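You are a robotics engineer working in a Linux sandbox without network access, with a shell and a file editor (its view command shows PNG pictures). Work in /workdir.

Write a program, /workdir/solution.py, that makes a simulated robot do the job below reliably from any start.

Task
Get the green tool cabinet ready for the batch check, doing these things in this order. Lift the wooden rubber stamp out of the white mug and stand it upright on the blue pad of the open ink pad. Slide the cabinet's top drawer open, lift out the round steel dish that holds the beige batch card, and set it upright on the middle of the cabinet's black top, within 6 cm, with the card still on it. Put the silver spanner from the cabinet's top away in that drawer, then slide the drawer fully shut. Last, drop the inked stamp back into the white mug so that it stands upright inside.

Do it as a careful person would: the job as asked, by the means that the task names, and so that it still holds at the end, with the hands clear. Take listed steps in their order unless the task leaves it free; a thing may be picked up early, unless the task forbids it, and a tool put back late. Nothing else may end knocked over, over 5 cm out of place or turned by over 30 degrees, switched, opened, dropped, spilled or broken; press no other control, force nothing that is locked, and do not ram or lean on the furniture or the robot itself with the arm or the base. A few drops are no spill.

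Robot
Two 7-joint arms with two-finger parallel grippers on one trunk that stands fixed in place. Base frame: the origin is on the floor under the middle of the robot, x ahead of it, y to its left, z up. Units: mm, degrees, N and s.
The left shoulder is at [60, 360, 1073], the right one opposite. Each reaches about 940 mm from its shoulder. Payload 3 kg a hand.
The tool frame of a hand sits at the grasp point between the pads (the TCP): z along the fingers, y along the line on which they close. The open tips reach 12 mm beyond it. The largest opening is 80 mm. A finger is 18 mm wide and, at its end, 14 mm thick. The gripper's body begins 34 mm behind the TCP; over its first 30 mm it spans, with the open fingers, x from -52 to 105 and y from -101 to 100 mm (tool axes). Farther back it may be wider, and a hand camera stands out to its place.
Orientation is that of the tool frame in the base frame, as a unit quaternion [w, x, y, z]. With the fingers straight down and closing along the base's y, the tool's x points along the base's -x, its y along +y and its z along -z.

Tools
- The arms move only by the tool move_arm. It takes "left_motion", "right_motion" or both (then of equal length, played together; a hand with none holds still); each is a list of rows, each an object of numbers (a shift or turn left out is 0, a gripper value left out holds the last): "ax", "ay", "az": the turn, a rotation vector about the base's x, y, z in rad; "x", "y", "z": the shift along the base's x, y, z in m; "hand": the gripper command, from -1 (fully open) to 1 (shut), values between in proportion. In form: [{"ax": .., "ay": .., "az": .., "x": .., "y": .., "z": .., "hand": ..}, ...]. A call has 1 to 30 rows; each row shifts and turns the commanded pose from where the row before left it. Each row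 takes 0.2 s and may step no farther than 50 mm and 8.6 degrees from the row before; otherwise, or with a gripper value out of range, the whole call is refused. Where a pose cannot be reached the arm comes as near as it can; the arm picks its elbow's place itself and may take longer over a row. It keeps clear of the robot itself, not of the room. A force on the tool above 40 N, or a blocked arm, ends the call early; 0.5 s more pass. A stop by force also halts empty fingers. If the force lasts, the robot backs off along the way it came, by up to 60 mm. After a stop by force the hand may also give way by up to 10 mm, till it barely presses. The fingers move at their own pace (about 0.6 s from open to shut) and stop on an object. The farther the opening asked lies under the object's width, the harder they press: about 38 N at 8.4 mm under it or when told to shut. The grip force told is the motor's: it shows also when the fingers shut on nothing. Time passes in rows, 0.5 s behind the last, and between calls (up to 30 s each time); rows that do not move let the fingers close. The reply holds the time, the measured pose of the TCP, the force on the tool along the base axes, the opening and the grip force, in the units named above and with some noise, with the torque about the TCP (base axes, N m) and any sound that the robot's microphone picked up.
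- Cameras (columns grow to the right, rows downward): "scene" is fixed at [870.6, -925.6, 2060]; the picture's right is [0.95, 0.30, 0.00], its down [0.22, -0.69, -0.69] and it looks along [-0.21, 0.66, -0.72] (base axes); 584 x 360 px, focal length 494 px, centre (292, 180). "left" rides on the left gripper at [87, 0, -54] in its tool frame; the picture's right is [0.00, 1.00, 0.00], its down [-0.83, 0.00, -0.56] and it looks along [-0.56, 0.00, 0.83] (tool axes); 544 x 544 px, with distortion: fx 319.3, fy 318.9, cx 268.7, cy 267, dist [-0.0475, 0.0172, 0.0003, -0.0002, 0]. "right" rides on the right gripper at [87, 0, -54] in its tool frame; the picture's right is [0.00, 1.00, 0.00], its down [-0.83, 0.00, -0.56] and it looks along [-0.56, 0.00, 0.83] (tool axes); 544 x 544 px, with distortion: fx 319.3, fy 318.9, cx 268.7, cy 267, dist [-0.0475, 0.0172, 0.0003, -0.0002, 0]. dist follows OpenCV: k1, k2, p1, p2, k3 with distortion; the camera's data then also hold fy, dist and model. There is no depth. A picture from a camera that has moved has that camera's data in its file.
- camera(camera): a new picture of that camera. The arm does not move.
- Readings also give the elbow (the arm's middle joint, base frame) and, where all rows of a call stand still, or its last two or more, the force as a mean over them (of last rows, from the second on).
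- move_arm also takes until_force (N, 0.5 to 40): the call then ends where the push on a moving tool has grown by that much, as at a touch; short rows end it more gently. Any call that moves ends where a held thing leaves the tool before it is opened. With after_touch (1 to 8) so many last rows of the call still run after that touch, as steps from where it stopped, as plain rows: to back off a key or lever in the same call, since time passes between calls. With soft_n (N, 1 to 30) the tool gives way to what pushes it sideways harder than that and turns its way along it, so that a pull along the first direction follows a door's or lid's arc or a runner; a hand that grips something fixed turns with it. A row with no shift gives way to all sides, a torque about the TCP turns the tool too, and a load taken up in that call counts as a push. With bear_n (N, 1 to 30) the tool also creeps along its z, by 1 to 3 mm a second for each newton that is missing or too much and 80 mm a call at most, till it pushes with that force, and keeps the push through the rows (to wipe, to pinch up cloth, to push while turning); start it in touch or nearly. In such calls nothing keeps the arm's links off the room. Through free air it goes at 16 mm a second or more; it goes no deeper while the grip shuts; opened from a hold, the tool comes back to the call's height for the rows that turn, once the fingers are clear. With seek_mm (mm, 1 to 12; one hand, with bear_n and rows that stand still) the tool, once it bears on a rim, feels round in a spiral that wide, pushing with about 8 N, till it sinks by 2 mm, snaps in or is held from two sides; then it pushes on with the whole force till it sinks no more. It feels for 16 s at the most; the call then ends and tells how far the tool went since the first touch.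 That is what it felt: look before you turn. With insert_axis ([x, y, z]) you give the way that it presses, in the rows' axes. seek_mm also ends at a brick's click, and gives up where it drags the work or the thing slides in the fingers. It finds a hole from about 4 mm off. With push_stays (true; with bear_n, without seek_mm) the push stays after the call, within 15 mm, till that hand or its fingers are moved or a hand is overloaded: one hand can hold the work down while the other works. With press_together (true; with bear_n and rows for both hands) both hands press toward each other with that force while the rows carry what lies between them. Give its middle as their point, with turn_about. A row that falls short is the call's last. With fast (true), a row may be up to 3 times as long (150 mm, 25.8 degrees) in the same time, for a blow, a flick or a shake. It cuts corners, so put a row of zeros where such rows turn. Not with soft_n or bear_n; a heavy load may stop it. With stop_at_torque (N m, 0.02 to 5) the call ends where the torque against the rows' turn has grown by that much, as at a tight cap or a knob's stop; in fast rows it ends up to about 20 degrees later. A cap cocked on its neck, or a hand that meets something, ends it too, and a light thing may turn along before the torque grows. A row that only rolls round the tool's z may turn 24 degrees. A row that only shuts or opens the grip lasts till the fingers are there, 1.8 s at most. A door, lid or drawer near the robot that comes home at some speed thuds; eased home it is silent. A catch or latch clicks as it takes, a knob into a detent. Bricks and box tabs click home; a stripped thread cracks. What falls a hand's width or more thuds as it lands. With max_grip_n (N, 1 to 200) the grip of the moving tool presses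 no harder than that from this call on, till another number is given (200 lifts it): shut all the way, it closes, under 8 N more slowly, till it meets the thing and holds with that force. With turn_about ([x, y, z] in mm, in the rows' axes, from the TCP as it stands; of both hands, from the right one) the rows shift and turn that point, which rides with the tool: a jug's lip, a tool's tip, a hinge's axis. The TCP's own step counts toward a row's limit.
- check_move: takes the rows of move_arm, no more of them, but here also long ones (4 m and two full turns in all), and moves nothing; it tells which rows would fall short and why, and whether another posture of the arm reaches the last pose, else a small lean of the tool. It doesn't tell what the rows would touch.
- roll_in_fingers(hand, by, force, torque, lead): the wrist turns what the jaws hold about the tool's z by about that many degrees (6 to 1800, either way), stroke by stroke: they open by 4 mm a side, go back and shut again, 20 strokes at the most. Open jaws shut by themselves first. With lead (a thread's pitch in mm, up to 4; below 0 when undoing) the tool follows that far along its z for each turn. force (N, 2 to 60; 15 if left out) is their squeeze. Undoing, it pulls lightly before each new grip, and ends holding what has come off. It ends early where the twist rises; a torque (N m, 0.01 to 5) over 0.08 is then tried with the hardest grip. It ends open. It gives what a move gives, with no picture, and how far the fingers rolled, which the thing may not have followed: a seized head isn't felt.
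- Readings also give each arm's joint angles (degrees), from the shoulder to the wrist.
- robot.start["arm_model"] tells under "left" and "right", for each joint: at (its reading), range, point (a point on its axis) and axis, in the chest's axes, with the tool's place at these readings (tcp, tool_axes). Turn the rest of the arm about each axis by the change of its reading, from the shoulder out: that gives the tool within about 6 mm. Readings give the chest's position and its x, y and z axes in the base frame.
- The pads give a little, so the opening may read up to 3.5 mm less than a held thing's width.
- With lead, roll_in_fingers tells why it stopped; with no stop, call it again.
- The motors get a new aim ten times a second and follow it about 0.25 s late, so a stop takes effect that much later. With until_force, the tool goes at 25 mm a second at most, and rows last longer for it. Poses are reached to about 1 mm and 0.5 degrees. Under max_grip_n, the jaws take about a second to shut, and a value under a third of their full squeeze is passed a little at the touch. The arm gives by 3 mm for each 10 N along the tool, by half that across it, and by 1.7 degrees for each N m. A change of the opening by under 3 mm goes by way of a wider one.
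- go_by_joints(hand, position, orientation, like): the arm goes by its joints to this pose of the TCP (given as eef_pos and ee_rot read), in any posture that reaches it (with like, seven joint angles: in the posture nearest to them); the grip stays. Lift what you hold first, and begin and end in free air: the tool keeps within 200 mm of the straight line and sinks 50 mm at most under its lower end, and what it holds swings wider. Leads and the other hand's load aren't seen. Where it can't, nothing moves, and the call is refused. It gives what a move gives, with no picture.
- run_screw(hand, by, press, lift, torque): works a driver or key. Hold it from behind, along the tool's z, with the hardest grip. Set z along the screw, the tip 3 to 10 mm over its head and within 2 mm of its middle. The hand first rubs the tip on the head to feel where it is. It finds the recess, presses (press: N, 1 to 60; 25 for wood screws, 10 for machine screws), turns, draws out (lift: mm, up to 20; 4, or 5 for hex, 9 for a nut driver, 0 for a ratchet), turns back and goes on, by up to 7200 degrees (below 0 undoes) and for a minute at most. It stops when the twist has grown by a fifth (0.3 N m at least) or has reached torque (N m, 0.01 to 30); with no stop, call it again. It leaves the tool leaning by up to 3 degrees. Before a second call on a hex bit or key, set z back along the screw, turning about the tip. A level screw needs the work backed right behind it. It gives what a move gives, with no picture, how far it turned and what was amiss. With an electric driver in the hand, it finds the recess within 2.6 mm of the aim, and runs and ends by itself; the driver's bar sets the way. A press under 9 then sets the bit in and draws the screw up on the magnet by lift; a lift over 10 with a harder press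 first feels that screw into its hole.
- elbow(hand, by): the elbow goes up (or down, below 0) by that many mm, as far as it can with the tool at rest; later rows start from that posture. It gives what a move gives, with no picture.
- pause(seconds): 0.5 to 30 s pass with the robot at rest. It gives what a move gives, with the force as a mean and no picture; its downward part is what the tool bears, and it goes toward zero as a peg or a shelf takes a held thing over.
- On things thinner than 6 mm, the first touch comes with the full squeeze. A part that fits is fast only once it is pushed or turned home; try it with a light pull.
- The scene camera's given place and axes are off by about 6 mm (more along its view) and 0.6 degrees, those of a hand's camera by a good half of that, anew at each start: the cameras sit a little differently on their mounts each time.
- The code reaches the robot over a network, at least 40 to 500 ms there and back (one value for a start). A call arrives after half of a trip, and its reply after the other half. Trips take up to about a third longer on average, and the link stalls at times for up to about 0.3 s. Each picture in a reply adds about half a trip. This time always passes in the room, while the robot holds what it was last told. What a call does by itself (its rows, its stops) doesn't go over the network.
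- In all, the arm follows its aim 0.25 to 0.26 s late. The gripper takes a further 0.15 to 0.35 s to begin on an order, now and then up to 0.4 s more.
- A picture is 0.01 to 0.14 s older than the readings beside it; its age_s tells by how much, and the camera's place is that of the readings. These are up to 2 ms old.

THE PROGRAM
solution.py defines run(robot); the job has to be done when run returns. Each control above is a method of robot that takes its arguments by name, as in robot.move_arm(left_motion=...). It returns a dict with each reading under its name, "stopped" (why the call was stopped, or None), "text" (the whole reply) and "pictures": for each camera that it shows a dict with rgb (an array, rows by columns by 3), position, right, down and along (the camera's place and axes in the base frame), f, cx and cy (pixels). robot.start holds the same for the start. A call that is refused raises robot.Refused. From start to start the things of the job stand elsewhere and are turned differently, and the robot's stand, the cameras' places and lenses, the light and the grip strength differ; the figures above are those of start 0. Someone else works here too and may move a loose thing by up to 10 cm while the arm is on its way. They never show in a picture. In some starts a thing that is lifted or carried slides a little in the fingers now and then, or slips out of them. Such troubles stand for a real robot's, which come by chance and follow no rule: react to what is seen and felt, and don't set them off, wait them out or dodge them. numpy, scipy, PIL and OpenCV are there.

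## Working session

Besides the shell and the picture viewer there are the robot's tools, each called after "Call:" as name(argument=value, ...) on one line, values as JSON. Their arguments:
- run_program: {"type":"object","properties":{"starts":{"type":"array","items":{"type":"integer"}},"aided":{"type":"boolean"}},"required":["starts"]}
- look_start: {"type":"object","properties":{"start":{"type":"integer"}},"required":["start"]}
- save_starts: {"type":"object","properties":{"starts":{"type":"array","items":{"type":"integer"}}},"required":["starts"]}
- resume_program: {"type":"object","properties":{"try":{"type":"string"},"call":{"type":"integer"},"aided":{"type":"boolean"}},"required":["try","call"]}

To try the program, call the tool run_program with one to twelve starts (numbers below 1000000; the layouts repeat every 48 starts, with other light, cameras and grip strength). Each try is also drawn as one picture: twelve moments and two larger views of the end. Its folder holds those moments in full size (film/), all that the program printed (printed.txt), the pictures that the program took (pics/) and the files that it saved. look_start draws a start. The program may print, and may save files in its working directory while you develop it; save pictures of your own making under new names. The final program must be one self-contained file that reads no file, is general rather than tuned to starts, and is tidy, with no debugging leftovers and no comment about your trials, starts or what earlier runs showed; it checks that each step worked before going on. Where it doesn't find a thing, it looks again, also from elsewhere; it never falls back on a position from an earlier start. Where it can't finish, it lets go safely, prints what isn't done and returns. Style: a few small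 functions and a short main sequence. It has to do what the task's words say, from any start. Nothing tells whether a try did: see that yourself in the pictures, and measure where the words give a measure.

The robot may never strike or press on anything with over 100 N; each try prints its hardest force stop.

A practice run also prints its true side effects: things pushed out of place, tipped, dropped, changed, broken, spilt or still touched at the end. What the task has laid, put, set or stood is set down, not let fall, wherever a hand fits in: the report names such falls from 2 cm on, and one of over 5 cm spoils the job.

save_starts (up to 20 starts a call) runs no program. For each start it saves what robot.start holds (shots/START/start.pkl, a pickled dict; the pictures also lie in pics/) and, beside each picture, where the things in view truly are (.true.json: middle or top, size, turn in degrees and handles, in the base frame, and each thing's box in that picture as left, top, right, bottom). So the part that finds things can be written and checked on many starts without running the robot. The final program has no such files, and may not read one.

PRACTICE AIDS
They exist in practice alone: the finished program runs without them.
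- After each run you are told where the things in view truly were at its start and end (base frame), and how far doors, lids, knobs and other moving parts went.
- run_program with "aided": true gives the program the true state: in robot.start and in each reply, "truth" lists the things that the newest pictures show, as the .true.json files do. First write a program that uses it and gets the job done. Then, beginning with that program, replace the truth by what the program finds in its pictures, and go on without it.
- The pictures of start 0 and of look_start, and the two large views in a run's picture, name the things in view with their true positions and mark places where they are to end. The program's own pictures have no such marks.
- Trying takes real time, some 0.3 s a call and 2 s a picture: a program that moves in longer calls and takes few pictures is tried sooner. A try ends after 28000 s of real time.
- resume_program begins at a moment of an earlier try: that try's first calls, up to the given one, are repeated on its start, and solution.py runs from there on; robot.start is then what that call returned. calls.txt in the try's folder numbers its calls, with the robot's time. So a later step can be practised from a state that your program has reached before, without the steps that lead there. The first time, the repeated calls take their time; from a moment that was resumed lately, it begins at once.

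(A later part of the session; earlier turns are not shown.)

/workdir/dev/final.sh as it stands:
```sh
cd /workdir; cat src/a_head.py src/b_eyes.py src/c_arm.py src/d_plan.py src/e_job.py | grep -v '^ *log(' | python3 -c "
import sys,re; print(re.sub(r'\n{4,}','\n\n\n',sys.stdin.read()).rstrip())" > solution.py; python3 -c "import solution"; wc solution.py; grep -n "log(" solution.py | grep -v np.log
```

```bash
cd /workdir; sed -n 901,1270p solution.py
```

```text
            tips = placed(starts, fingers(0))
            room = np.minimum.reduce([clearance(tips, self.obstacles())]
                                     + [clearance(tips + on * frame[:3, 0], others) for on in (15, 30, 45)])
            back = (room.clip(None, 4) - 0.1 * np.arange(len(room))[:, None]).argmax(0), np.arange(len(POKES))
            ease = max(self.ease(arm, name, after[None], kind.grips).max() for arm in arms)
            nearer = min(unit(pose[:3, 3] - arm.shoulder) @ frame[:3, 0] for arm in arms) < -0.5
            if room[back].max() > -1 and (ease > -100 or nearer):
                costs = 4 * (4 - room[back]).clip(0) + 100 * (room[back] < -1) + back[0] / 2
                worth = min(ease, 15) - 4 * abs(aside) - 8 * (way % 90 > 0) - costs.min() / 3
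                nudges.append((worth, starts[back], costs, 62 * frame[:3, 0]))
        return [nudge[1:] for nudge in sorted(nudges, key=lambda nudge: -nudge[0])]

    def halfway(self, arms, name, goals):
        """Free places from which one of the arms can take the thing on to the goals."""
        kind, (poses, costs) = self.kind(name), self.anywhere(arms, name, [self.rest(name)])
        if self.things[name][2, 3] < RAIL:
            poses, costs = map(np.concatenate, zip((poses, costs), self.into_drawer(name, [0])))
        onward = np.full(len(poses), -200.0)
        for arm in arms:
            take = self.ease(arm, name, poses, kind.grips)
            good = take.max(0) > 0
            if good.any():
                put = self.best_goals(arm, name, kind.grips[good], goals)[0]
                worth = np.minimum(take[:, good], put) - kind.costs[good]
                onward = np.maximum(onward, worth.max(1))
        return poses, costs + (AMPLE - 5 - onward).clip(0) + [100 * (change(pose, self.things[name]) < 25) for pose in poses]

    def via(self, name, start, end):
        """A point by which to carry a thing, so that it passes neither over other things nor near an edge."""
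        vias = np.vstack([[(start + end) / 2], grid(range(-300, 121, 30), range(-270, 271, 45), [end[2]])])
        times = np.linspace(0, 1, 8)[:, None, None]
        points = np.concatenate([start + times * (vias - start), vias + times * (end - vias)]) * [1, 1, 0] + [0, 0, TOP + 5]
        room = np.minimum.reduce([clearance(points[:, :, None], self.bulk([name])) + 30, MAT[1] - abs(points[..., 1]),
                                  points[..., 0] + MAT[0] + self.drawer])
        lengths = np.linalg.norm([vias - start, end - vias], axis=2)
        return vias[(lengths * (1 + (90 - room).clip(0).reshape(2, 8, -1).mean(1) / 12)).sum(0).argmin()]


def all_rests(name):
    return [rest @ turn("z", flip) for rest in LOOKS[name].rests for flip in (0, 180)]


def upright(pose):
    return pose[2, 2] > 0.95

# ---------------------------------------------------------------------------------------- doing

class Job:
    """The robot's two arms at work on the cabinet."""

    def __init__(self, robot):
        self.robot, self.room = robot, Room()
        self.eyes = Eyes(robot, self.room)
        self.arms = [Arm(robot, name, self.eyes.cabinet) for name in ("left", "right")]

    def make_way_for(self, arm):
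        for other in self.arms:
            if other is not arm:
                other.park()

    def stand_clear(self):
        """Set down whatever is still in a hand, and take both hands away."""
        for arm in self.arms:
            if arm.holds() > 0.5:
                arm.ease_to(raised(arm.aim, FLOOR), 3)
                arm.grip(40)
            arm.park()

    def lookouts(self, target):
        """Send one hand after another to one place after another from which it sees a point."""
        for azimuth, arm in product((0, 55, -55), sorted(self.arms, key=lambda arm: np.linalg.norm(arm.shoulder - target))):
            self.make_way_for(arm)
            if arm.fly(arm.lookout(target, azimuth)):
                yield arm

    def locate_cabinet(self):
        if not any(self.eyes.align(arm.name) for arm in self.lookouts(np.array([-30, 0, TOP]))):
            raise Failed("I can't make out the cabinet")
        for arm in self.arms:
            arm.refer_to(self.eyes.cabinet)

    def look(self, arm, *wanted):
        """Whether a hand's camera sees all the wanted things from where it is."""
        return set(wanted) <= self.eyes.survey(self.eyes.view(arm.name), *wanted)

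    def find(self, *names, near=(-30, 0, TOP)):
        """Look afresh for the things: first near a point, then all over the top and the open drawer."""
        missing, drawer = set(names), [(FACE - self.room.drawer / 2, y, FLOOR) for y in (-150, 150)]
        for target in [near, (0, -200, TOP), (0, 200, TOP)] + (drawer if self.room.drawer > 50 else []):
            for arm in islice(self.lookouts(np.array(target, float)), 3):
                missing -= self.eyes.survey(self.eyes.view(arm.name), *missing)
                if not missing:
                    return
        raise Failed("I can't find the " + " and the ".join(missing))

    def way(self, arm, name, pose, grip):
        """The hand's poses from a thing's place up to its carrying height, and on to where it sees that place."""
        tools = [shifted(pose @ grip, by) for by in self.room.ways(name, pose[None])[0]]
        back = 100 + 60 * max(tools[0][2, 0], 0)
        view = raised(shifted(tools[2], -back * tools[0][:3, 2]), tools[3][2, 3] + 15)
        return [tools[0], *map(arm.within_reach, tools[1:]), arm.off_the_wall(view)]

    def look_from(self, arm, view, name):
        """Whether a thing shows from a pose of the hand, or else from farther off."""
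        farther = shifted(view, (self.room.things[name] - view @ at(z=220))[:3, 3])
        farther = arm.off_the_wall(raised(farther, max(farther[2, 3], view[2, 3] + 20)))
        return any(arm.move(pose) and self.look(arm, name) for pose in (view, farther))

    def holding(self, arm, name):
        low, high = self.room.kind(name).width
        return low < arm.holds() < high

    def pick(self, arm, name, grip, missed):
        """Take a thing up; False if it wasn't where expected or didn't come along."""
        kind, things, expected = self.room.kind(name), self.room.things, self.room.things[name]
        view = self.way(arm, name, expected, grip)[-1]
        self.make_way_for(arm)
        arm.grip(kind.opening)
        if arm.fly(raised(view, HIGH)) and self.look_from(arm, view, name):
            if change(things[name], expected) > 16:
                return False
            *way, view = self.way(arm, name, things[name], grip)
            above = arm.within_reach(raised(way[2], way[3][2, 3]))
            if (arm.move(above, way[2], way[1], step=25) and arm.straddle(way[0], kind.opening)
                    and arm.grip(0) and self.holding(arm, name)):
                arm.move(*way[1:], step=20)
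                if self.holding(arm, name):
                    return True
            else:
                missed.append(way[0])
            self.let_go(arm, name)
        else:
            missed.append(expected @ grip)
        self.find(name, near=expected[:3, 3])
        return False

    def let_go(self, arm, name):
        arm.grip(self.room.kind(name).opening - 2)
        arm.move(arm.within_reach(raised(arm.aim, max(arm.aim[2, 3], 1100))), step=25)

    def carry(self, arm, name, goal):
        arm.glide(goal, self.room.via(name, arm.aim[:3, 3], goal[:3, 3]))
        return self.holding(arm, name)

    def regrip(self, arm, name, grip, *wanted):
        """Look with a thing in the hand; returns the grip as it is now, and whether the wanted things showed."""
        view, pose = self.eyes.view(arm.name), arm.pose() @ np.linalg.inv(grip)
        if name == "stamp":
            pose = self.eyes.stamp_in_hand(view, pose)
        return np.linalg.inv(pose) @ arm.pose(), set(wanted) <= self.eyes.survey(view, *wanted, **{name: pose})

    def bring_over(self, arm, name, grip, goals, marks):
        """Carry the held thing over the best goal, looking on the way for the things that mark it; returns the way
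        down and the grip, or None if the thing is lost, the marks don't show or no goal can be reached."""
        heights, looking = [0, 70, 140], ()
        for left in range(6, -1, -1):
            grip, seen = self.regrip(arm, name, grip, *looking)
            looking = marks = () if looking and seen else marks
            worth, poses = self.room.best_goals(arm, name, grip[None], goals())
            if worth[0] < -100 or marks and not heights:
                return None
            *_, above, view = way = self.way(arm, name, poses[0], grip)
            if marks:
                aside = 100 * view[:3, 1] * np.sign((arm.aim / 2 - view)[:2, 3] @ view[:2, 1] + 1e-6)
                above = arm.off_the_wall(arm.in_the_open(shifted(view, aside + [0, 0, heights.pop(0)])))
            elif change(above, arm.aim) < 20 or not left:
                return way, grip
            if not self.carry(arm, name, above):
                return None

    def set_down(self, arm, name, way, grip):
        """Lower the held thing till it touches; unless it has met something too early, let go and look at it."""
        goal, _, near, above, view = way
        beyond = 2 if FLOOR + 5 < (goal @ np.linalg.inv(grip))[2, 3] < RAIL else 12
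        if arm.move(above, raised(above, min(above[2, 3], goal[2, 3] + 110)), step=25):
            early = arm.ease_to(shifted(goal, [0, 0, -beyond]), 3, near) - beyond
            if early < self.room.kind(name).sag and self.holding(arm, name):
                pose = arm.pose() @ np.linalg.inv(grip)
                if self.room.in_mug(pose):
                    arm.move(shifted(arm.aim, [0, 0, 6]))       # lower down, opening fingers would jam in the mug
                self.let_go(arm, name)
                self.room.things[name] = pose
                if not self.look_from(arm, view, name):
                    self.find(name, near=pose[:3, 3])
                return True
        if self.holding(arm, name):
            arm.move(raised(arm.aim, above[2, 3]), above, step=20)
        return False

    def put(self, arm, name, grip, goals, marks):
        """Set the held thing down at the best of the goals, or else on a free place; False if it fell."""
        for aims, signs in [(goals, marks)] * 3 + [(lambda: self.room.spare(self.arms, name), ())] * 2:
            over = self.bring_over(arm, name, grip, aims, signs)
            if over and self.set_down(arm, name, *over):
                return True
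            if not self.holding(arm, name):
                break
        else:
            arm.ease_to(raised(arm.aim, FLOOR), 3)
        self.let_go(arm, name)
        self.find(name, *marks, near=(*arm.aim[:2, 3], TOP))
        return False

    def loosen(self, name):
        """Slide a thing that the fingers can't get round to where they can; False if there is no way."""
        room = self.room
        if room.roomy(self.arms, name) or room.kind(name) is KINDS["stamp"]:
            return False
        for nudge in room.hooks() if name == "dish" else room.nudges(self.arms, name):
            if self.shove(*nudge, room.obstacles([name])):
                self.find(name, near=room.things[name][:3, 3])
                return True
        return False

    def bring(self, name, goals, done, *marks):
        """Set a thing down at one of the goals, even if it has fallen there; if need be, first stand it up,
        slide it clear or set it down halfway."""
        room, missed, nudges, laid, halfway = self.room, [], 0, True, False
        for _ in range(20):
            if laid and done():
                return
            aims, signs = (goals, marks) if upright(room.things[name]) else (lambda: room.standing(self.arms), ())
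            worth, arm, grip = room.plan(self.arms, name, aims(), missed)
            if worth < 10 and nudges < 5 and self.loosen(name):
                nudges += 1
                continue
            stops = room.halfway(self.arms, name, aims()) if arm and worth < (-50 if halfway and laid else 8) else None
            detour = stops and room.plan(self.arms, name, stops, missed)
            halfway = bool(detour) and detour[0] > worth + 6
            if halfway:
                (worth, arm, grip), aims, signs = detour, lambda: stops, ()
            if worth < -100:
                break
            laid = self.pick(arm, name, grip, missed) and self.put(arm, name, grip, aims, signs)
            if laid:
                missed.clear()
        if not done():
            raise Failed(f"I can't get the {name} to its place")

    def shove(self, starts, costs, by, solids):
        """Set the shut fingers down at the easiest of the poses and slide them; returns how far they went."""
        tools, plans = np.array([shifted(starts, t * by) for t in (0, 0.5, 1)]), []
        for arm, other in (self.arms, self.arms[::-1]):
            free = np.minimum(clearance(arm.body(tools), solids + self.room.surfaces() + [cylinder(other.shoulder, 170, 0, 1500)]),
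                              clearance(placed(tools, HAND), [cylinder(arm.shoulder, 130, 0, 1500)]))
            ease = np.minimum(arm.slack(tools), 3 * free).min(0).clip(None, 60)
            plans += [(room - cost, arm, start) for room, cost, start in np.broadcast(ease, costs, range(len(starts)))
                      if room > 0 and cost < 100]
        way = unit(by)
        for worth, arm, index in sorted(plans, key=lambda plan: -plan[0])[:4]:
            start = starts[index]
            self.make_way_for(arm)
            if not arm.fly(raised(start, HIGH)):
                continue
            arm.grip(0)
            if arm.move(shifted(start, [0, 0, 30]), step=25) and arm.ease_to(start, 4) < 6:
                arm.move(shifted(start, by - 25 * way), shifted(start, by), step=(5, 2), until_force=14)
                went = (arm.pose() - start)[:3, 3] @ way
                arm.move(shifted(arm.aim, -8 * way), shifted(arm.aim, -8 * way + [0, 0, 130]), step=25)
                return went
            arm.move(shifted(start, [0, 0, 130]))
        return 0

    def widest(self):
        """How far the drawer can come out before it meets the foot of an arm."""
        widest = TRAVEL
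        for x, y, _ in (arm.shoulder for arm in self.arms):
            aside = max(abs(y) - 313, 0)
            if aside < 85:
                widest = min(widest, LIP - x - np.sqrt(85 ** 2 - aside ** 2))
        return widest - 7 * (200 < widest < TRAVEL)

    def pull_ways(self, out):
        """Arms and poses for drawing the shut drawer out: level fingers that pinch the pull."""
        def strain(choice):
            arm, y, azimuth = choice
            wrists = [[LIP - x - 207, y - 3.5 * azimuth, PULL] - arm.shoulder for x in (0, out)]
            return max(abs(np.linalg.norm(wrists, axis=1) - 480)) + 5 * abs(azimuth)

        for arm, y, azimuth in sorted(product(self.arms, range(-250, 251, 50), (0, -15, 15)), key=strain)[:30]:
            roll = 90 if arm.shoulder[1] > y else -90
            way = [at(LIP + x, y, PULL + z) @ hand_down(azimuth, lean, roll) for x, z, lean in
                   [(-45, 200, 45), (-30, 0, 90), (3, 0, 90), (3 - out, 0, 90), (-25 - out, 0, 90), (-25 - out, 200, 45)]]
            if arm.can_move(*way):
                yield arm, way

    def pull_drawer(self, out):
        self.make_way_for(None)
        for arm, (above, before, start, end, behind, away) in self.pull_ways(out):
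            arm.grip(50)
            if arm.move(above, before) and arm.ease_to(start, 5) < 6 and 20 < arm.grip(0) < 28:
                start = arm.pose()
                arm.move(end, step=18)
                self.room.slide(start[0, 3] - arm.pose()[0, 3])
            arm.grip(50)
            back = arm.aim[:3, 3] - end[:3, 3]
            arm.move(shifted(behind, back), shifted(away, back))
            if self.room.drawer > out - 15:
                return
            arm.park()
        raise Failed("the drawer doesn't come out")

    def shove_drawer(self, to):
        """Slide the drawer with shut fingers: behind its front to open it, on its pull to shut it."""
        room = self.room
        way, touch, lean = (-1, INSIDE_FRONT + 9, 0) if to > room.drawer else (1, LIP - 15, 22)
        for _ in range(3):
            starts = np.array([at(touch - room.drawer - 15 * way, y, PULL + lean / 3 - 2) @ hand_down(0, lean, roll)
                               for y, roll in grid(range(-240, 241, 40), (0, 180))])
            length = abs(to - room.drawer) + (15 if to else 25)
            went = self.shove(starts, abs(starts[:, 1, 3]) / 20, np.array([way * length, 0, 0]), room.bulk())
            room.slide(room.drawer - way * max(went - 15, 0))
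            if abs(room.drawer - to) < 8:
                return
        raise Failed("the drawer doesn't slide all the way")


def ink_stamp(job):
    room = job.room
    job.locate_cabinet()
    job.find("mug", "stamp", "pad", "spanner")
    job.bring("stamp", room.on_pad, room.stamp_on_pad, "pad")


def open_drawer(job):
    job.pull_drawer(min(AJAR, job.widest()))
    if job.widest() > job.room.drawer + 8:
        job.shove_drawer(job.widest())


def centre_dish(job):
    job.bring("dish", job.room.on_middle, lambda: gap(job.room.things["dish"], at(z=TOP)) < 52)


def move_dish(job):
    job.find("dish", near=(FACE - job.room.drawer / 2, 0, FLOOR))
    centre_dish(job)


def stow_spanner(job):
    job.bring("spanner", job.room.into_drawer, lambda: job.room.things["spanner"][2, 3] < RAIL)


def shut_drawer(job):
    job.shove_drawer(0)
    del job.room.things["spanner"]


def return_stamp(job):
    for _ in range(2):
        job.find("mug", "stamp", "dish")
        centre_dish(job)
        job.bring("stamp", job.room.into_mug, job.room.stamp_in_mug, "mug")


STEPS = [("stand the stamp on the ink pad", ink_stamp), ("open the top drawer", open_drawer),
         ("set the dish on the middle of the top", move_dish), ("put the spanner in the drawer", stow_spanner),
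         ("shut the drawer", shut_drawer), ("put the stamp back in the mug", return_stamp)]


def run(robot):
    job, left = Job(robot), list(STEPS)
    try:
        while left:
            left[0][1](job)
            left.pop(0)
    except (Failed, robot.Refused) as why:
        print(f"Stopped: {why}. Not done:", "; ".join(name for name, _ in left))
    job.stand_clear()
```

```bash
cd /workdir; cp solution.py dev/pure_v2.py; cp -r src src_bak5; md5sum solution.py
```

```text
e2842b4cbb673114e35fc0cc6aa3df43  solution.py
```

Call:
run_program(starts=[492,493,494,495,496,497,498,499,500,501,502,503], aided=false)

```text
start 492: the program ran to its end; ended at 393 s after 174 calls; force stops 0; side effects: none; picture: runs/034_start492/film.png
truly, at the start (base frame, mm): rubber stamp middle [800.0, -164.0, 1003.0], turned 0.0 degrees; ink pad top [854.0, 156.0, 974.0], turned 93.0 degrees; top tool cabinet drawer middle [769.0, 0.0, 872.0], slid to 0.0 (shut 0.0, open 375.0); tool cabinet top top [868.0, 0.0, 960.0], turned -90.0 degrees; spanner middle [673.0, -42.0, 964.0], turned -82.0 degrees; enamel mug middle [815.0, -164.0, 1000.0], turned 0.0 degrees
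truly, at the end (base frame, mm): rubber stamp middle [799.0, -165.0, 1003.0], turned 1.0 degrees; ink pad top [854.0, 156.0, 974.0], turned 93.0 degrees; top tool cabinet drawer middle [769.0, 0.0, 872.0], slid to -0.0 (shut 0.0, open 375.0); steel parts dish middle [864.0, 2.0, 977.0], turned -98.0 degrees; tool cabinet top top [868.0, 0.0, 960.0], turned -90.0 degrees; enamel mug middle [815.0, -165.0, 1000.0], turned 0.0 degrees; rubber mallet middle [420.0, -778.0, 929.0], turned 85.0 degrees
truly, parts that move: top tool cabinet drawer slides from 0 (shut) to 375 (open) mm: 0 at the start, 0 to 367.8 on the way, -0 at the end; second tool cabinet drawer slides from 0 (shut) to 375 (open) mm: 0 at the start, 0 to 0 on the way, 0 at the end; third tool cabinet drawer slides from 0 (shut) to 375 (open) mm: 0 at the start, 0 to 0 on the way, 0 at the end; fourth tool cabinet drawer slides from 0 (shut) to 375 (open) mm: 0 at the start, 0 to 0 on the way, 0 at the end

start 493: the program ran to its end; ended at 364 s after 175 calls; force stops 0; side effects: none; picture: runs/034_start493/film.png
truly, at the start (base frame, mm): rubber stamp middle [850.0, -191.0, 1003.0], turned 0.0 degrees; ink pad top [862.0, 254.0, 974.0], turned -25.0 degrees; top tool cabinet drawer middle [819.0, 50.0, 872.0], slid to 0.0 (shut 0.0, open 375.0); tool cabinet top top [918.0, 50.0, 960.0], turned -90.0 degrees; spanner middle [790.0, 46.0, 964.0], turned -63.0 degrees; enamel mug middle [865.0, -191.0, 1000.0], turned 0.0 degrees
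truly, at the end (base frame, mm): rubber stamp middle [844.0, -188.0, 1003.0], turned -134.0 degrees; ink pad top [861.0, 254.0, 974.0], turned -25.0 degrees; top tool cabinet drawer middle [819.0, 50.0, 872.0], slid to -0.0 (shut 0.0, open 375.0); steel parts dish middle [916.0, 50.0, 977.0], turned -158.0 degrees; tool cabinet top top [918.0, 50.0, 960.0], turned -90.0 degrees; enamel mug middle [862.0, -191.0, 1000.0], turned 0.0 degrees; rubber mallet middle [470.0, -728.0, 929.0], turned 85.0 degrees
truly, parts that move: top tool cabinet drawer slides from 0 (shut) to 375 (open) mm: 0 at the start, 0 to 367.2 on the way, -0 at the end; second tool cabinet drawer slides from 0 (shut) to 375 (open) mm: 0 at the start, 0 to 0 on the way, 0 at the end; third tool cabinet drawer slides from 0 (shut) to 375 (open) mm: 0 at the start, 0 to 0 on the way, 0 at the end; fourth tool cabinet drawer slides from 0 (shut) to 375 (open) mm: 0 at the start, 0 to 0 on the way, 0 at the end

start 494: the program ran to its end; ended at 342 s after 164 calls; force stops 0; side effects: none; picture: runs/034_start494/film.png
truly, at the start (base frame, mm): rubber stamp middle [750.0, -199.0, 1003.0], turned 0.0 degrees; ink pad top [889.0, 229.0, 974.0], turned -178.0 degrees; top tool cabinet drawer middle [719.0, -50.0, 872.0], slid to 0.0 (shut 0.0, open 375.0); tool cabinet top top [818.0, -50.0, 960.0], turned -90.0 degrees; spanner middle [635.0, -58.0, 964.0], turned 99.0 degrees; enamel mug middle [765.0, -199.0, 1000.0], turned 0.0 degrees; ink pad middle [890.0, 193.0, 968.0], turned -178.0 degrees
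truly, at the end (base frame, mm): rubber stamp middle [750.0, -196.0, 1003.0], turned 0.0 degrees; ink pad top [888.0, 229.0, 974.0], turned -178.0 degrees; top tool cabinet drawer middle [719.0, -50.0, 872.0], slid to -0.0 (shut 0.0, open 375.0); steel parts dish middle [818.0, -48.0, 977.0], turned 40.0 degrees; tool cabinet top top [818.0, -50.0, 960.0], turned -90.0 degrees; enamel mug middle [765.0, -196.0, 1000.0], turned 0.0 degrees
truly, parts that move: top tool cabinet drawer slides from 0 (shut) to 375 (open) mm: 0 at the start, 0 to 361.9 on the way, -0 at the end; second tool cabinet drawer slides from 0 (shut) to 375 (open) mm: 0 at the start, 0 to 0 on the way, 0 at the end; third tool cabinet drawer slides from 0 (shut) to 375 (open) mm: 0 at the start, 0 to 0 on the way, 0 at the end; fourth tool cabinet drawer slides from 0 (shut) to 375 (open) mm: 0 at the start, 0 to 0 on the way, 0 at the end

start 495: the program ran to its end; ended at 415 s after 173 calls; force stops 0; side effects: none; picture: runs/034_start495/film.png
truly, at the start (base frame, mm): rubber stamp middle [776.0, -150.0, 1003.0], turned 0.0 degrees; ink pad top [938.0, 318.0, 974.0], turned 114.0 degrees; top tool cabinet drawer middle [719.0, 50.0, 872.0], slid to 0.0 (shut 0.0, open 375.0); tool cabinet top top [818.0, 50.0, 960.0], turned -90.0 degrees; spanner middle [647.0, 0.0, 964.0], turned -110.0 degrees; enamel mug middle [791.0, -150.0, 1000.0], turned 0.0 degrees
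truly, at the end (base frame, mm): rubber stamp middle [779.0, -151.0, 1003.0], turned 1.0 degrees; ink pad top [938.0, 318.0, 974.0], turned 114.0 degrees; top tool cabinet drawer middle [719.0, 50.0, 872.0], slid to -0.0 (shut 0.0, open 375.0); steel parts dish middle [820.0, 51.0, 977.0], turned 42.0 degrees; tool cabinet top top [818.0, 50.0, 960.0], turned -90.0 degrees; enamel mug middle [791.0, -150.0, 1000.0], turned 0.0 degrees; rubber mallet middle [370.0, -728.0, 929.0], turned 85.0 degrees
truly, parts that move: top tool cabinet drawer slides from 0 (shut) to 375 (open) mm: 0 at the start, 0 to 364.8 on the way, -0 at the end; second tool cabinet drawer slides from 0 (shut) to 375 (open) mm: 0 at the start, 0 to 0 on the way, 0 at the end; third tool cabinet drawer slides from 0 (shut) to 375 (open) mm: 0 at the start, 0 to 0 on the way, 0 at the end; fourth tool cabinet drawer slides from 0 (shut) to 375 (open) mm: 0 at the start, 0 to 0 on the way, 0 at the end

start 496: the program ran to its end; ended at 329 s after 125 calls; force stops 0; side effects: none; picture: runs/034_start496/film.png
truly, at the start (base frame, mm): rubber stamp middle [750.0, -118.0, 1003.0], turned 0.0 degrees; ink pad top [859.0, 206.0, 974.0], turned -36.0 degrees; top tool cabinet drawer middle [719.0, 0.0, 872.0], slid to 0.0 (shut 0.0, open 375.0); tool cabinet top top [818.0, 0.0, 960.0], turned -90.0 degrees; spanner middle [679.0, 219.0, 964.0], turned -154.0 degrees; enamel mug middle [765.0, -118.0, 1000.0], turned 0.0 degrees; ink pad middle [880.0, 235.0, 968.0], turned -36.0 degrees
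truly, at the end (base frame, mm): rubber stamp middle [748.0, -119.0, 1003.0], turned -46.0 degrees; ink pad top [859.0, 206.0, 974.0], turned -36.0 degrees; top tool cabinet drawer middle [719.0, 0.0, 872.0], slid to -0.0 (shut 0.0, open 375.0); steel parts dish middle [819.0, 4.0, 977.0], turned 20.0 degrees; tool cabinet top top [818.0, 0.0, 960.0], turned -90.0 degrees; enamel mug middle [764.0, -119.0, 1000.0], turned 0.0 degrees
truly, parts that move: top tool cabinet drawer slides from 0 (shut) to 375 (open) mm: 0 at the start, 0 to 363.3 on the way, -0 at the end; second tool cabinet drawer slides from 0 (shut) to 375 (open) mm: 0 at the start, 0 to 0 on the way, 0 at the end; third tool cabinet drawer slides from 0 (shut) to 375 (open) mm: 0 at the start, 0 to 0 on the way, 0 at the end; fourth tool cabinet drawer slides from 0 (shut) to 375 (open) mm: 0 at the start, 0 to 0 on the way, 0 at the end

start 497: the program ran to its end; ended at 373 s after 170 calls; force stops 0; side effects: mug tipped; stamp on the floor; mug was pushed out of place; picture: runs/034_start497/film.png
truly, at the start (base frame, mm): rubber stamp middle [714.0, -200.0, 1003.0], turned 0.0 degrees; ink pad top [718.0, 246.0, 974.0], turned -101.0 degrees; top tool cabinet drawer middle [719.0, 0.0, 872.0], slid to 0.0 (shut 0.0, open 375.0); tool cabinet top top [818.0, 0.0, 960.0], turned -90.0 degrees; spanner middle [637.0, -9.0, 964.0], turned -109.0 degrees; enamel mug middle [729.0, -200.0, 1000.0], turned 0.0 degrees
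truly, at the end (base frame, mm): rubber stamp middle [904.0, -612.0, 16.0], turned 61.0 degrees; ink pad top [718.0, 246.0, 974.0], turned -101.0 degrees; top tool cabinet drawer middle [719.0, 0.0, 872.0], slid to -0.0 (shut 0.0, open 375.0); steel parts dish middle [816.0, -3.0, 977.0], turned 39.0 degrees; tool cabinet top top [818.0, 0.0, 960.0], turned -90.0 degrees; enamel mug middle [746.0, -215.0, 995.0], turned 33.0 degrees
truly, parts that move: top tool cabinet drawer slides from 0 (shut) to 375 (open) mm: 0 at the start, 0 to 362.5 on the way, -0 at the end; second tool cabinet drawer slides from 0 (shut) to 375 (open) mm: 0 at the start, 0 to 0 on the way, 0 at the end; third tool cabinet drawer slides from 0 (shut) to 375 (open) mm: 0 at the start, 0 to 0 on the way, 0 at the end; fourth tool cabinet drawer slides from 0 (shut) to 375 (open) mm: 0 at the start, 0 to 0 on the way, 0 at the end
Stopped: I can't find the stamp. Not done: put the stamp back in the mug

start 498: the program ran to its end; ended at 433 s after 176 calls; force stops 0; side effects: none; picture: runs/034_start498/film.png
truly, at the start (base frame, mm): rubber stamp middle [747.0, -200.0, 1003.0], turned 0.0 degrees; ink pad top [817.0, 153.0, 974.0], turned -79.0 degrees; top tool cabinet drawer middle [769.0, 0.0, 872.0], slid to 0.0 (shut 0.0, open 375.0); tool cabinet top top [868.0, 0.0, 960.0], turned -90.0 degrees; spanner middle [667.0, -30.0, 964.0], turned 90.0 degrees; enamel mug middle [762.0, -200.0, 1000.0], turned 0.0 degrees; ink pad middle [853.0, 160.0, 968.0], turned -79.0 degrees
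truly, at the end (base frame, mm): rubber stamp middle [748.0, -199.0, 1003.0], turned 0.0 degrees; ink pad top [818.0, 153.0, 974.0], turned -79.0 degrees; top tool cabinet drawer middle [769.0, 0.0, 872.0], slid to -0.0 (shut 0.0, open 375.0); steel parts dish middle [870.0, 4.0, 977.0], turned -158.0 degrees; tool cabinet top top [868.0, 0.0, 960.0], turned -90.0 degrees; enamel mug middle [762.0, -200.0, 1000.0], turned 0.0 degrees; rubber mallet middle [420.0, -778.0, 929.0], turned 85.0 degrees
truly, parts that move: top tool cabinet drawer slides from 0 (shut) to 375 (open) mm: 0 at the start, 0 to 363 on the way, -0 at the end; second tool cabinet drawer slides from 0 (shut) to 375 (open) mm: 0 at the start, 0 to 0 on the way, 0 at the end; third tool cabinet drawer slides from 0 (shut) to 375 (open) mm: 0 at the start, 0 to 0 on the way, 0 at the end; fourth tool cabinet drawer slides from 0 (shut) to 375 (open) mm: 0 at the start, 0 to 0 on the way, 0 at the end

start 499: the program ran to its end; ended at 258 s after 118 calls; force stops 0; side effects: none; picture: runs/034_start499/film.png
truly, at the start (base frame, mm): rubber stamp middle [791.0, 340.0, 1003.0], turned 45.0 degrees; ink pad top [705.0, 738.0, 974.0], turned 117.0 degrees; top tool cabinet drawer middle [685.0, 402.0, 872.0], slid to 0.0 (shut 0.0, open 375.0); tool cabinet top top [755.0, 472.0, 960.0], turned -45.0 degrees; spanner middle [668.0, 527.0, 964.0], turned 41.0 degrees; enamel mug middle [802.0, 351.0, 1000.0], turned 45.0 degrees
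truly, at the end (base frame, mm): rubber stamp middle [791.0, 340.0, 1003.0], turned 44.0 degrees; ink pad top [705.0, 738.0, 974.0], turned 117.0 degrees; top tool cabinet drawer middle [685.0, 402.0, 872.0], slid to -0.0 (shut 0.0, open 375.0); steel parts dish middle [754.0, 471.0, 977.0], turned -135.0 degrees; tool cabinet top top [755.0, 472.0, 960.0], turned -45.0 degrees; enamel mug middle [802.0, 350.0, 1000.0], turned 45.0 degrees
truly, parts that move: top tool cabinet drawer slides from 0 (shut) to 375 (open) mm: 0 at the start, 0 to 364 on the way, -0 at the end; second tool cabinet drawer slides from 0 (shut) to 375 (open) mm: 0 at the start, 0 to 0 on the way, 0 at the end; third tool cabinet drawer slides from 0 (shut) to 375 (open) mm: 0 at the start, 0 to 0 on the way, 0 at the end; fourth tool cabinet drawer slides from 0 (shut) to 375 (open) mm: 0 at the start, 0 to 0 on the way, 0 at the end

start 500: the program ran to its end; ended at 378 s after 164 calls; force stops 0; side effects: none; picture: runs/034_start500/film.png
truly, at the start (base frame, mm): rubber stamp middle [898.0, -49.0, 1003.0], turned 45.0 degrees; ink pad top [815.0, 306.0, 974.0], turned 101.0 degrees; top tool cabinet drawer middle [756.0, 49.0, 872.0], slid to 0.0 (shut 0.0, open 375.0); tool cabinet top top [826.0, 119.0, 960.0], turned -45.0 degrees; spanner middle [583.0, 160.0, 964.0], turned 121.0 degrees; enamel mug middle [909.0, -39.0, 1000.0], turned 45.0 degrees
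truly, at the end (base frame, mm): rubber stamp middle [913.0, -45.0, 1003.0], turned -41.0 degrees; ink pad top [815.0, 305.0, 974.0], turned 101.0 degrees; top tool cabinet drawer middle [756.0, 49.0, 872.0], slid to -0.0 (shut 0.0, open 375.0); steel parts dish middle [825.0, 116.0, 977.0], turned 65.0 degrees; tool cabinet top top [826.0, 119.0, 960.0], turned -45.0 degrees; enamel mug middle [924.0, -36.0, 1000.0], turned 52.0 degrees
truly, parts that move: top tool cabinet drawer slides from 0 (shut) to 375 (open) mm: 0 at the start, 0 to 363.2 on the way, -0 at the end; second tool cabinet drawer slides from 0 (shut) to 375 (open) mm: 0 at the start, 0 to 0 on the way, 0 at the end; third tool cabinet drawer slides from 0 (shut) to 375 (open) mm: 0 at the start, 0 to 0 on the way, 0 at the end; fourth tool cabinet drawer slides from 0 (shut) to 375 (open) mm: 0 at the start, 0 to 0 on the way, 0 at the end

start 501: the program ran to its end; ended at 415 s after 168 calls; force stops 0; side effects: none; picture: runs/034_start501/film.png
truly, at the start (base frame, mm): rubber stamp middle [744.0, -250.0, 1003.0], turned 0.0 degrees; ink pad top [933.0, 94.0, 974.0], turned 28.0 degrees; top tool cabinet drawer middle [769.0, -50.0, 872.0], slid to 0.0 (shut 0.0, open 375.0); tool cabinet top top [868.0, -50.0, 960.0], turned -90.0 degrees; spanner middle [736.0, 36.0, 964.0], turned -85.0 degrees; enamel mug middle [759.0, -250.0, 1000.0], turned 0.0 degrees
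truly, at the end (base frame, mm): rubber stamp middle [744.0, -252.0, 1003.0], turned 0.0 degrees; ink pad top [933.0, 94.0, 974.0], turned 28.0 degrees; top tool cabinet drawer middle [769.0, -50.0, 872.0], slid to -0.0 (shut 0.0, open 375.0); steel parts dish middle [863.0, -48.0, 977.0], turned 80.0 degrees; tool cabinet top top [868.0, -50.0, 960.0], turned -90.0 degrees; enamel mug middle [759.0, -250.0, 1000.0], turned 0.0 degrees
truly, parts that move: top tool cabinet drawer slides from 0 (shut) to 375 (open) mm: 0 at the start, 0 to 365.7 on the way, -0 at the end; second tool cabinet drawer slides from 0 (shut) to 375 (open) mm: 0 at the start, 0 to 0 on the way, 0 at the end; third tool cabinet drawer slides from 0 (shut) to 375 (open) mm: 0 at the start, 0 to 0 on the way, 0 at the end; fourth tool cabinet drawer slides from 0 (shut) to 375 (open) mm: 0 at the start, 0 to 0 on the way, 0 at the end

start 502: the program ran to its end; ended at 283 s after 118 calls; force stops 0; side effects: none; picture: runs/034_start502/film.png
truly, at the start (base frame, mm): rubber stamp middle [820.0, 312.0, 1003.0], turned 45.0 degrees; ink pad top [606.0, 658.0, 974.0], turned -114.0 degrees; top tool cabinet drawer middle [685.0, 402.0, 872.0], slid to 0.0 (shut 0.0, open 375.0); tool cabinet top top [755.0, 472.0, 960.0], turned -45.0 degrees; spanner middle [639.0, 412.0, 964.0], turned 153.0 degrees; enamel mug middle [830.0, 322.0, 1000.0], turned 45.0 degrees
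truly, at the end (base frame, mm): rubber stamp middle [818.0, 314.0, 1003.0], turned -15.0 degrees; ink pad top [606.0, 658.0, 974.0], turned -114.0 degrees; top tool cabinet drawer middle [685.0, 402.0, 872.0], slid to -0.0 (shut 0.0, open 375.0); steel parts dish middle [755.0, 474.0, 977.0], turned 45.0 degrees; tool cabinet top top [755.0, 472.0, 960.0], turned -45.0 degrees; enamel mug middle [831.0, 324.0, 1000.0], turned 46.0 degrees; ink pad middle [639.0, 643.0, 968.0], turned -114.0 degrees
truly, parts that move: top tool cabinet drawer slides from 0 (shut) to 375 (open) mm: 0 at the start, 0 to 363 on the way, -0 at the end; second tool cabinet drawer slides from 0 (shut) to 375 (open) mm: 0 at the start, 0 to 0 on the way, 0 at the end; third tool cabinet drawer slides from 0 (shut) to 375 (open) mm: 0 at the start, 0 to 0 on the way, 0 at the end; fourth tool cabinet drawer slides from 0 (shut) to 375 (open) mm: 0 at the start, 0 to 0 on the way, 0 at the end

start 503: the program ran to its end; ended at 162 s after 80 calls; force stops 0; side effects: none; picture: runs/034_start503/film.png
truly, at the start (base frame, mm): rubber stamp middle [670.0, 316.0, 1003.0], turned 45.0 degrees; ink pad top [521.0, 701.0, 974.0], turned 33.0 degrees; top tool cabinet drawer middle [544.0, 473.0, 872.0], slid to 0.0 (shut 0.0, open 375.0); tool cabinet top top [614.0, 543.0, 960.0], turned -45.0 degrees; spanner middle [407.0, 551.0, 964.0], turned 146.0 degrees; enamel mug middle [680.0, 327.0, 1000.0], turned 45.0 degrees
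truly, at the end (base frame, mm): rubber stamp middle [521.0, 701.0, 1013.0], turned 32.0 degrees; ink pad top [521.0, 701.0, 974.0], turned 33.0 degrees; top tool cabinet drawer middle [424.0, 353.0, 872.0], slid to 169.8 (shut 0.0, open 375.0); tool cabinet top top [614.0, 543.0, 960.0], turned -45.0 degrees; spanner middle [407.0, 551.0, 964.0], turned 146.0 degrees; enamel mug middle [680.0, 327.0, 1000.0], turned 45.0 degrees; ink pad middle [502.0, 732.0, 968.0], turned 33.0 degrees
truly, parts that move: top tool cabinet drawer slides from 0 (shut) to 375 (open) mm: 0 at the start, 0 to 169.8 on the way, 169.8 at the end; second tool cabinet drawer slides from 0 (shut) to 375 (open) mm: 0 at the start, 0 to 0 on the way, 0 at the end; third tool cabinet drawer slides from 0 (shut) to 375 (open) mm: 0 at the start, 0 to 0 on the way, 0 at the end; fourth tool cabinet drawer slides from 0 (shut) to 375 (open) mm: 0 at the start, 0 to 0 on the way, 0 at the end
Stopped: I can't find the dish. Not done: set the dish on the middle of the top; put the spanner in the drawer; shut the drawer; put the stamp back in the mug
```

View /workdir/runs/034_start497/film.png

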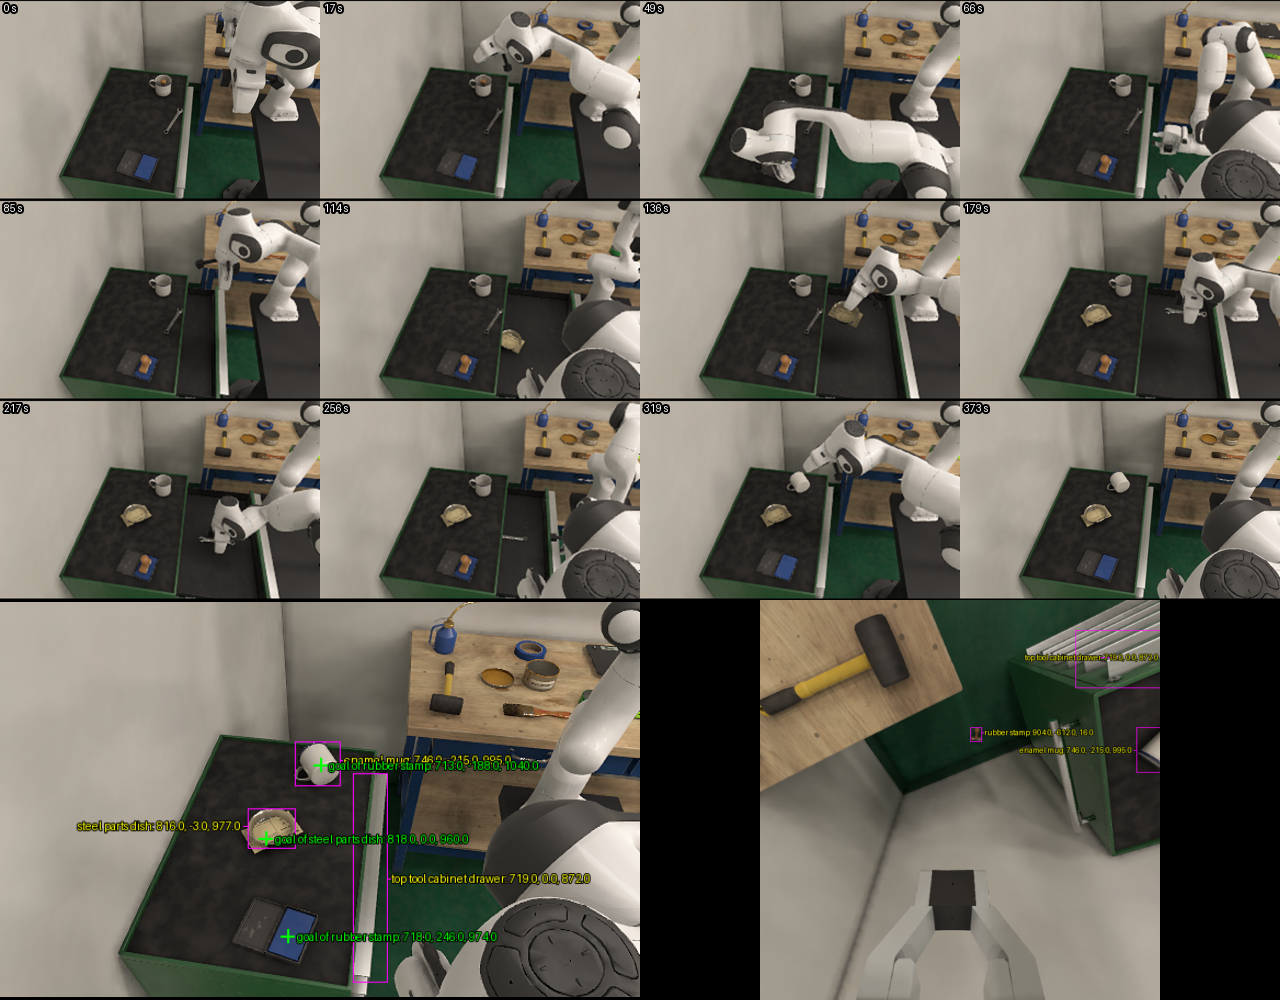

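```bash
cd /workdir; ls runs/034_start497 runs/034_start497/pics runs/034_start497/film; cut -c1-220 runs/034_start497/calls.txt | tail -75
```

```text
runs/034_start497:
calls.txt
film
film.png
pics
printed.txt
solution.py

runs/034_start497/film:
00_0s.png
01_17s.png
02_49s.png
03_66s.png
04_85s.png
05_114s.png
06_136s.png
07_179s.png
08_217s.png
09_256s.png
10_319s.png
11_373s.png

runs/034_start497/pics:
000_left.json
000_left.png
000_right.json
000_right.png
000_scene.json
000_scene.png
004_right.json
004_right.png
006_right.json
006_right.png
013_left.json
013_left.png
022_left.json
022_left.png
024_left.json
024_left.png
027_left.json
027_left.png
034_left.json
034_left.png
067_right.json
067_right.png
073_left.json
073_left.png
080_left.json
080_left.png
082_left.json
082_left.png
089_left.json
089_left.png
095_left.json
095_left.png
103_left.json
103_left.png
106_left.json
106_left.png
115_right.json
115_right.png
121_left.json
121_left.png
127_left.json
127_left.png
134_left.json
134_left.png
150_right.json
150_right.png
156_left.json
156_left.png
161_left.json
161_left.png
163_left.json
163_left.png
166_left.json
166_left.png
173_left.json
173_left.png
175_left.json
175_left.png
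180_right.json
180_right.png
183_left.json
183_left.png
187_right.json
187_right.png
189_right.json
189_right.png
192_left.json
192_left.png
195_right.json
195_right.png
199_left.json
199_left.png
202_right.json
202_right.png
205_left.json
205_left.png
96 214.9 s move_arm
97 217.3 s move_arm
98 218.4 s move_arm
99 221.6 s move_arm
100 221.7 s camera
101 223.8 s move_arm
102 229.5 s move_arm
103 230.7 s move_arm
104 233.2 s move_arm
105 234.0 s move_arm
106 234.1 s camera
107 235.7 s move_arm
108 238.6 s go_by_joints
109 242.5 s go_by_joints
110 244.3 s move_arm
111 247.1 s move_arm
112 249.7 s move_arm
113 256.4 s move_arm
114 263.0 s move_arm
115 268.3 s move_arm
116 270.3 s move_arm
117 272.4 s move_arm
118 277.8 s go_by_joints
119 277.9 s camera
120 282.7 s go_by_joints
121 283.7 s move_arm
122 286.4 s go_by_joints
123 287.4 s move_arm
124 287.5 s camera
125 291.1 s move_arm
126 293.5 s move_arm
127 294.7 s move_arm
128 296.7 s move_arm
129 296.8 s camera
130 301.4 s move_arm
131 301.5 s camera
132 304.0 s move_arm
133 304.1 s camera
134 305.8 s move_arm
135 310.7 s move_arm
136 311.5 s move_arm
137 312.9 s move_arm
138 314.1 s move_arm
139 315.1 s move_arm
140 315.2 s camera
141 317.1 s move_arm
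142 317.1 s camera
143 319.2 s move_arm
144 321.3 s go_by_joints
145 323.6 s go_by_joints
146 323.7 s camera
147 326.6 s go_by_joints
148 330.0 s go_by_joints
149 330.1 s camera
150 334.6 s go_by_joints
151 336.7 s go_by_joints
152 336.8 s camera
153 340.1 s go_by_joints
154 340.1 s camera
155 342.9 s go_by_joints
156 345.8 s go_by_joints
157 345.9 s camera
158 349.8 s go_by_joints
159 351.8 s go_by_joints
160 351.9 s camera
161 354.7 s go_by_joints
162 357.5 s go_by_joints
163 357.6 s camera
164 360.1 s go_by_joints
165 363.1 s go_by_joints
166 363.2 s camera
167 366.6 s go_by_joints
168 369.1 s go_by_joints
169 369.2 s camera
170 373.3 s go_by_joints
```

```bash
cd /workdir; cat dev/m.py; P=runs/034_start497/pics; python dev/m.py /tmp/m1.png 3 520 $P/156_left.png $P/161_left.png $P/163_left.png $P/166_left.png $P/173_left.png $P/175_left.png; cat $P/166_left.json
```

```text
import sys,cv2,numpy as np
# m.py out cols size files...
out,cols,size=sys.argv[1],int(sys.argv[2]),int(sys.argv[3]); ims=[]
for f in sys.argv[4:]:
    im=cv2.imread(f); k=size/max(im.shape[:2]); im=cv2.resize(im,None,fx=k,fy=k,interpolation=cv2.INTER_AREA if k<1 else cv2.INTER_CUBIC)
    c=np.zeros((size,size,3),np.uint8); c[:im.shape[0],:im.shape[1]]=im[:size,:size]
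    cv2.putText(c,f.split('/')[-1][:-4],(4,16),0,0.5,(0,255,255),1); ims.append(c)
while len(ims)%cols: ims.append(np.zeros_like(ims[0]))
cv2.imwrite(out,np.vstack([np.hstack(ims[i:i+cols]) for i in range(0,len(ims),cols)]))
{"position": [646.5, -131.8, 1121.8], "right": [0.7002, 0.7135, -0.0254], "down": [0.2967, -0.2584, 0.9194], "along": [0.6494, -0.6512, -0.3926], "f": 319.3, "cx": 268.7, "cy": 267.0, "fy": 318.9, "dist": [-0.0475, 0.0172, 0.0003, -0.0002, 0], "model": "radial", "age_s": 0.08}
```

View /tmp/m1.png

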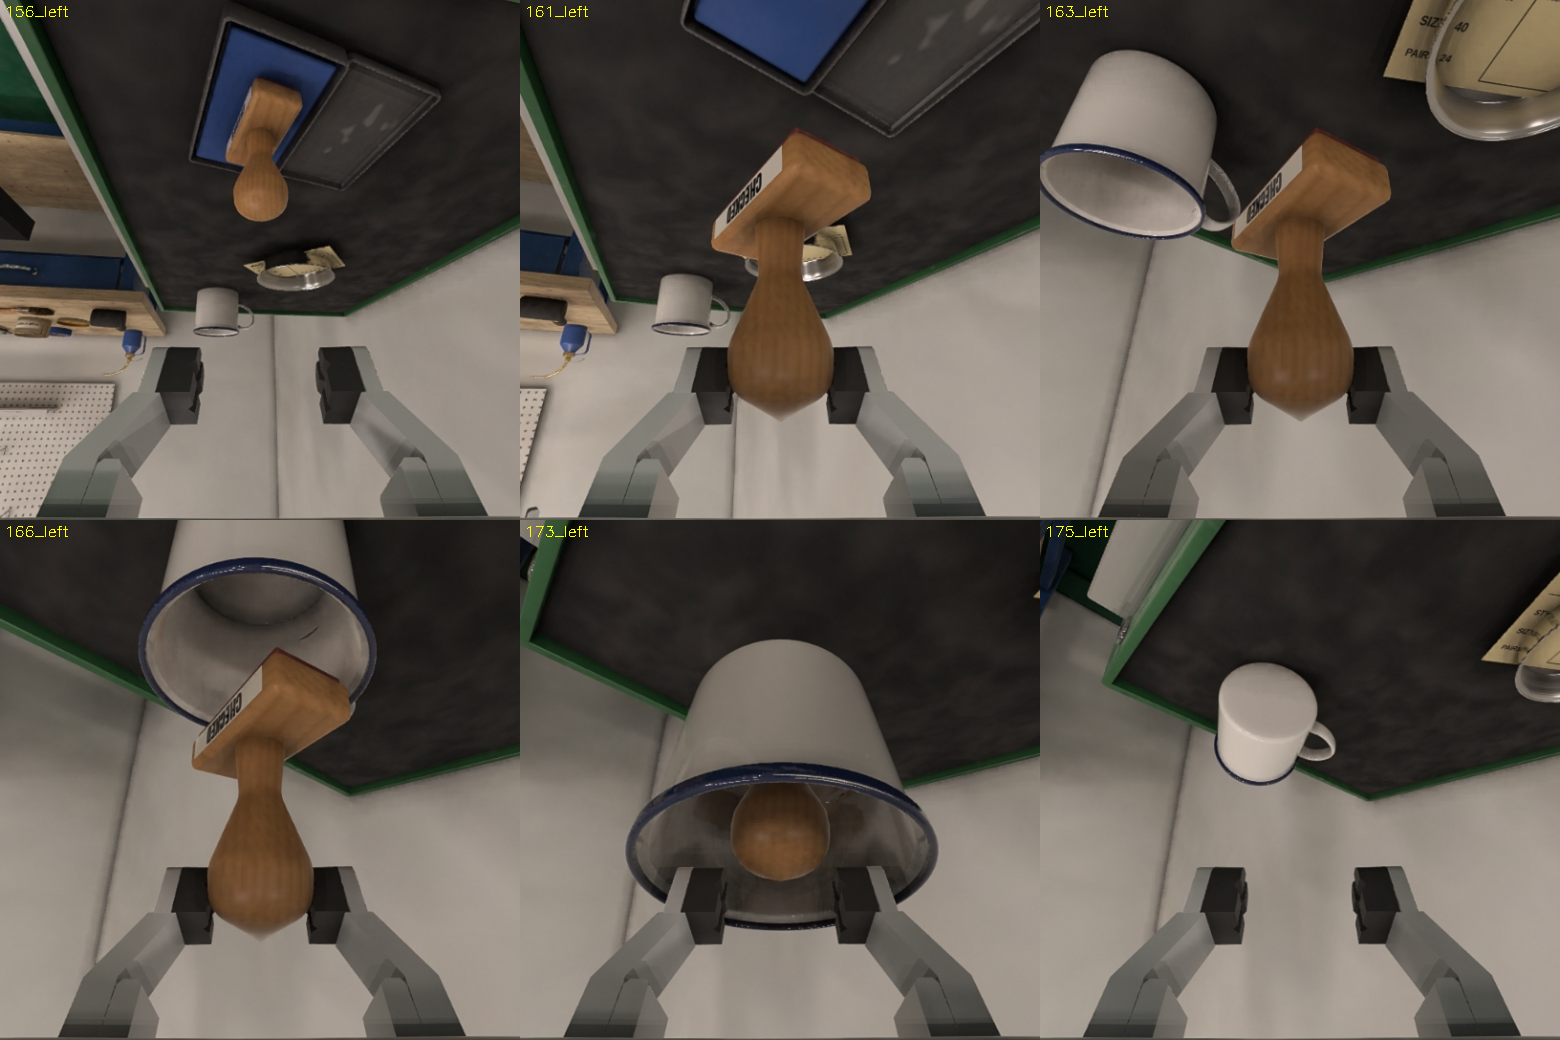

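```bash
cd /workdir; cat > solution.py <<'EOF'
import numpy as np, cv2
from scipy.spatial.transform import Rotation
def show(tag, r):
    R = Rotation.from_quat(np.roll(r["left_ee_rot"], -1)).as_matrix()
    print(tag, r["left_eef_pos"], "z", R[:,2].round(2), "x", R[:,0].round(2), "F", r["left_wrist_force"], "open", r["left_opening"], r["left_finger_force"], r["stopped"])
    for t in r.get("truth", []):
        if t["name"] in ("enamel mug", "rubber stamp"): print("    ", {k: v for k, v in t.items() if k not in ("box",)})
def run(robot):
    show("start", robot.start)
    show("pic", robot.camera(camera="left"))
    show("up6", robot.move_arm(left_motion=[{"z": 0.006}]))
    show("pic", robot.camera(camera="left"))
    show("open36", robot.move_arm(left_motion=[{"hand": 1 - 36 / 40}]))
    show("pic", robot.camera(camera="left"))
    show("pause", robot.pause(seconds=1))
    show("up", robot.move_arm(left_motion=[{"z": 0.02}]))
    show("pause", robot.pause(seconds=1))
    show("pic", robot.camera(camera="left"))
EOF
```

```text
(no output)
```

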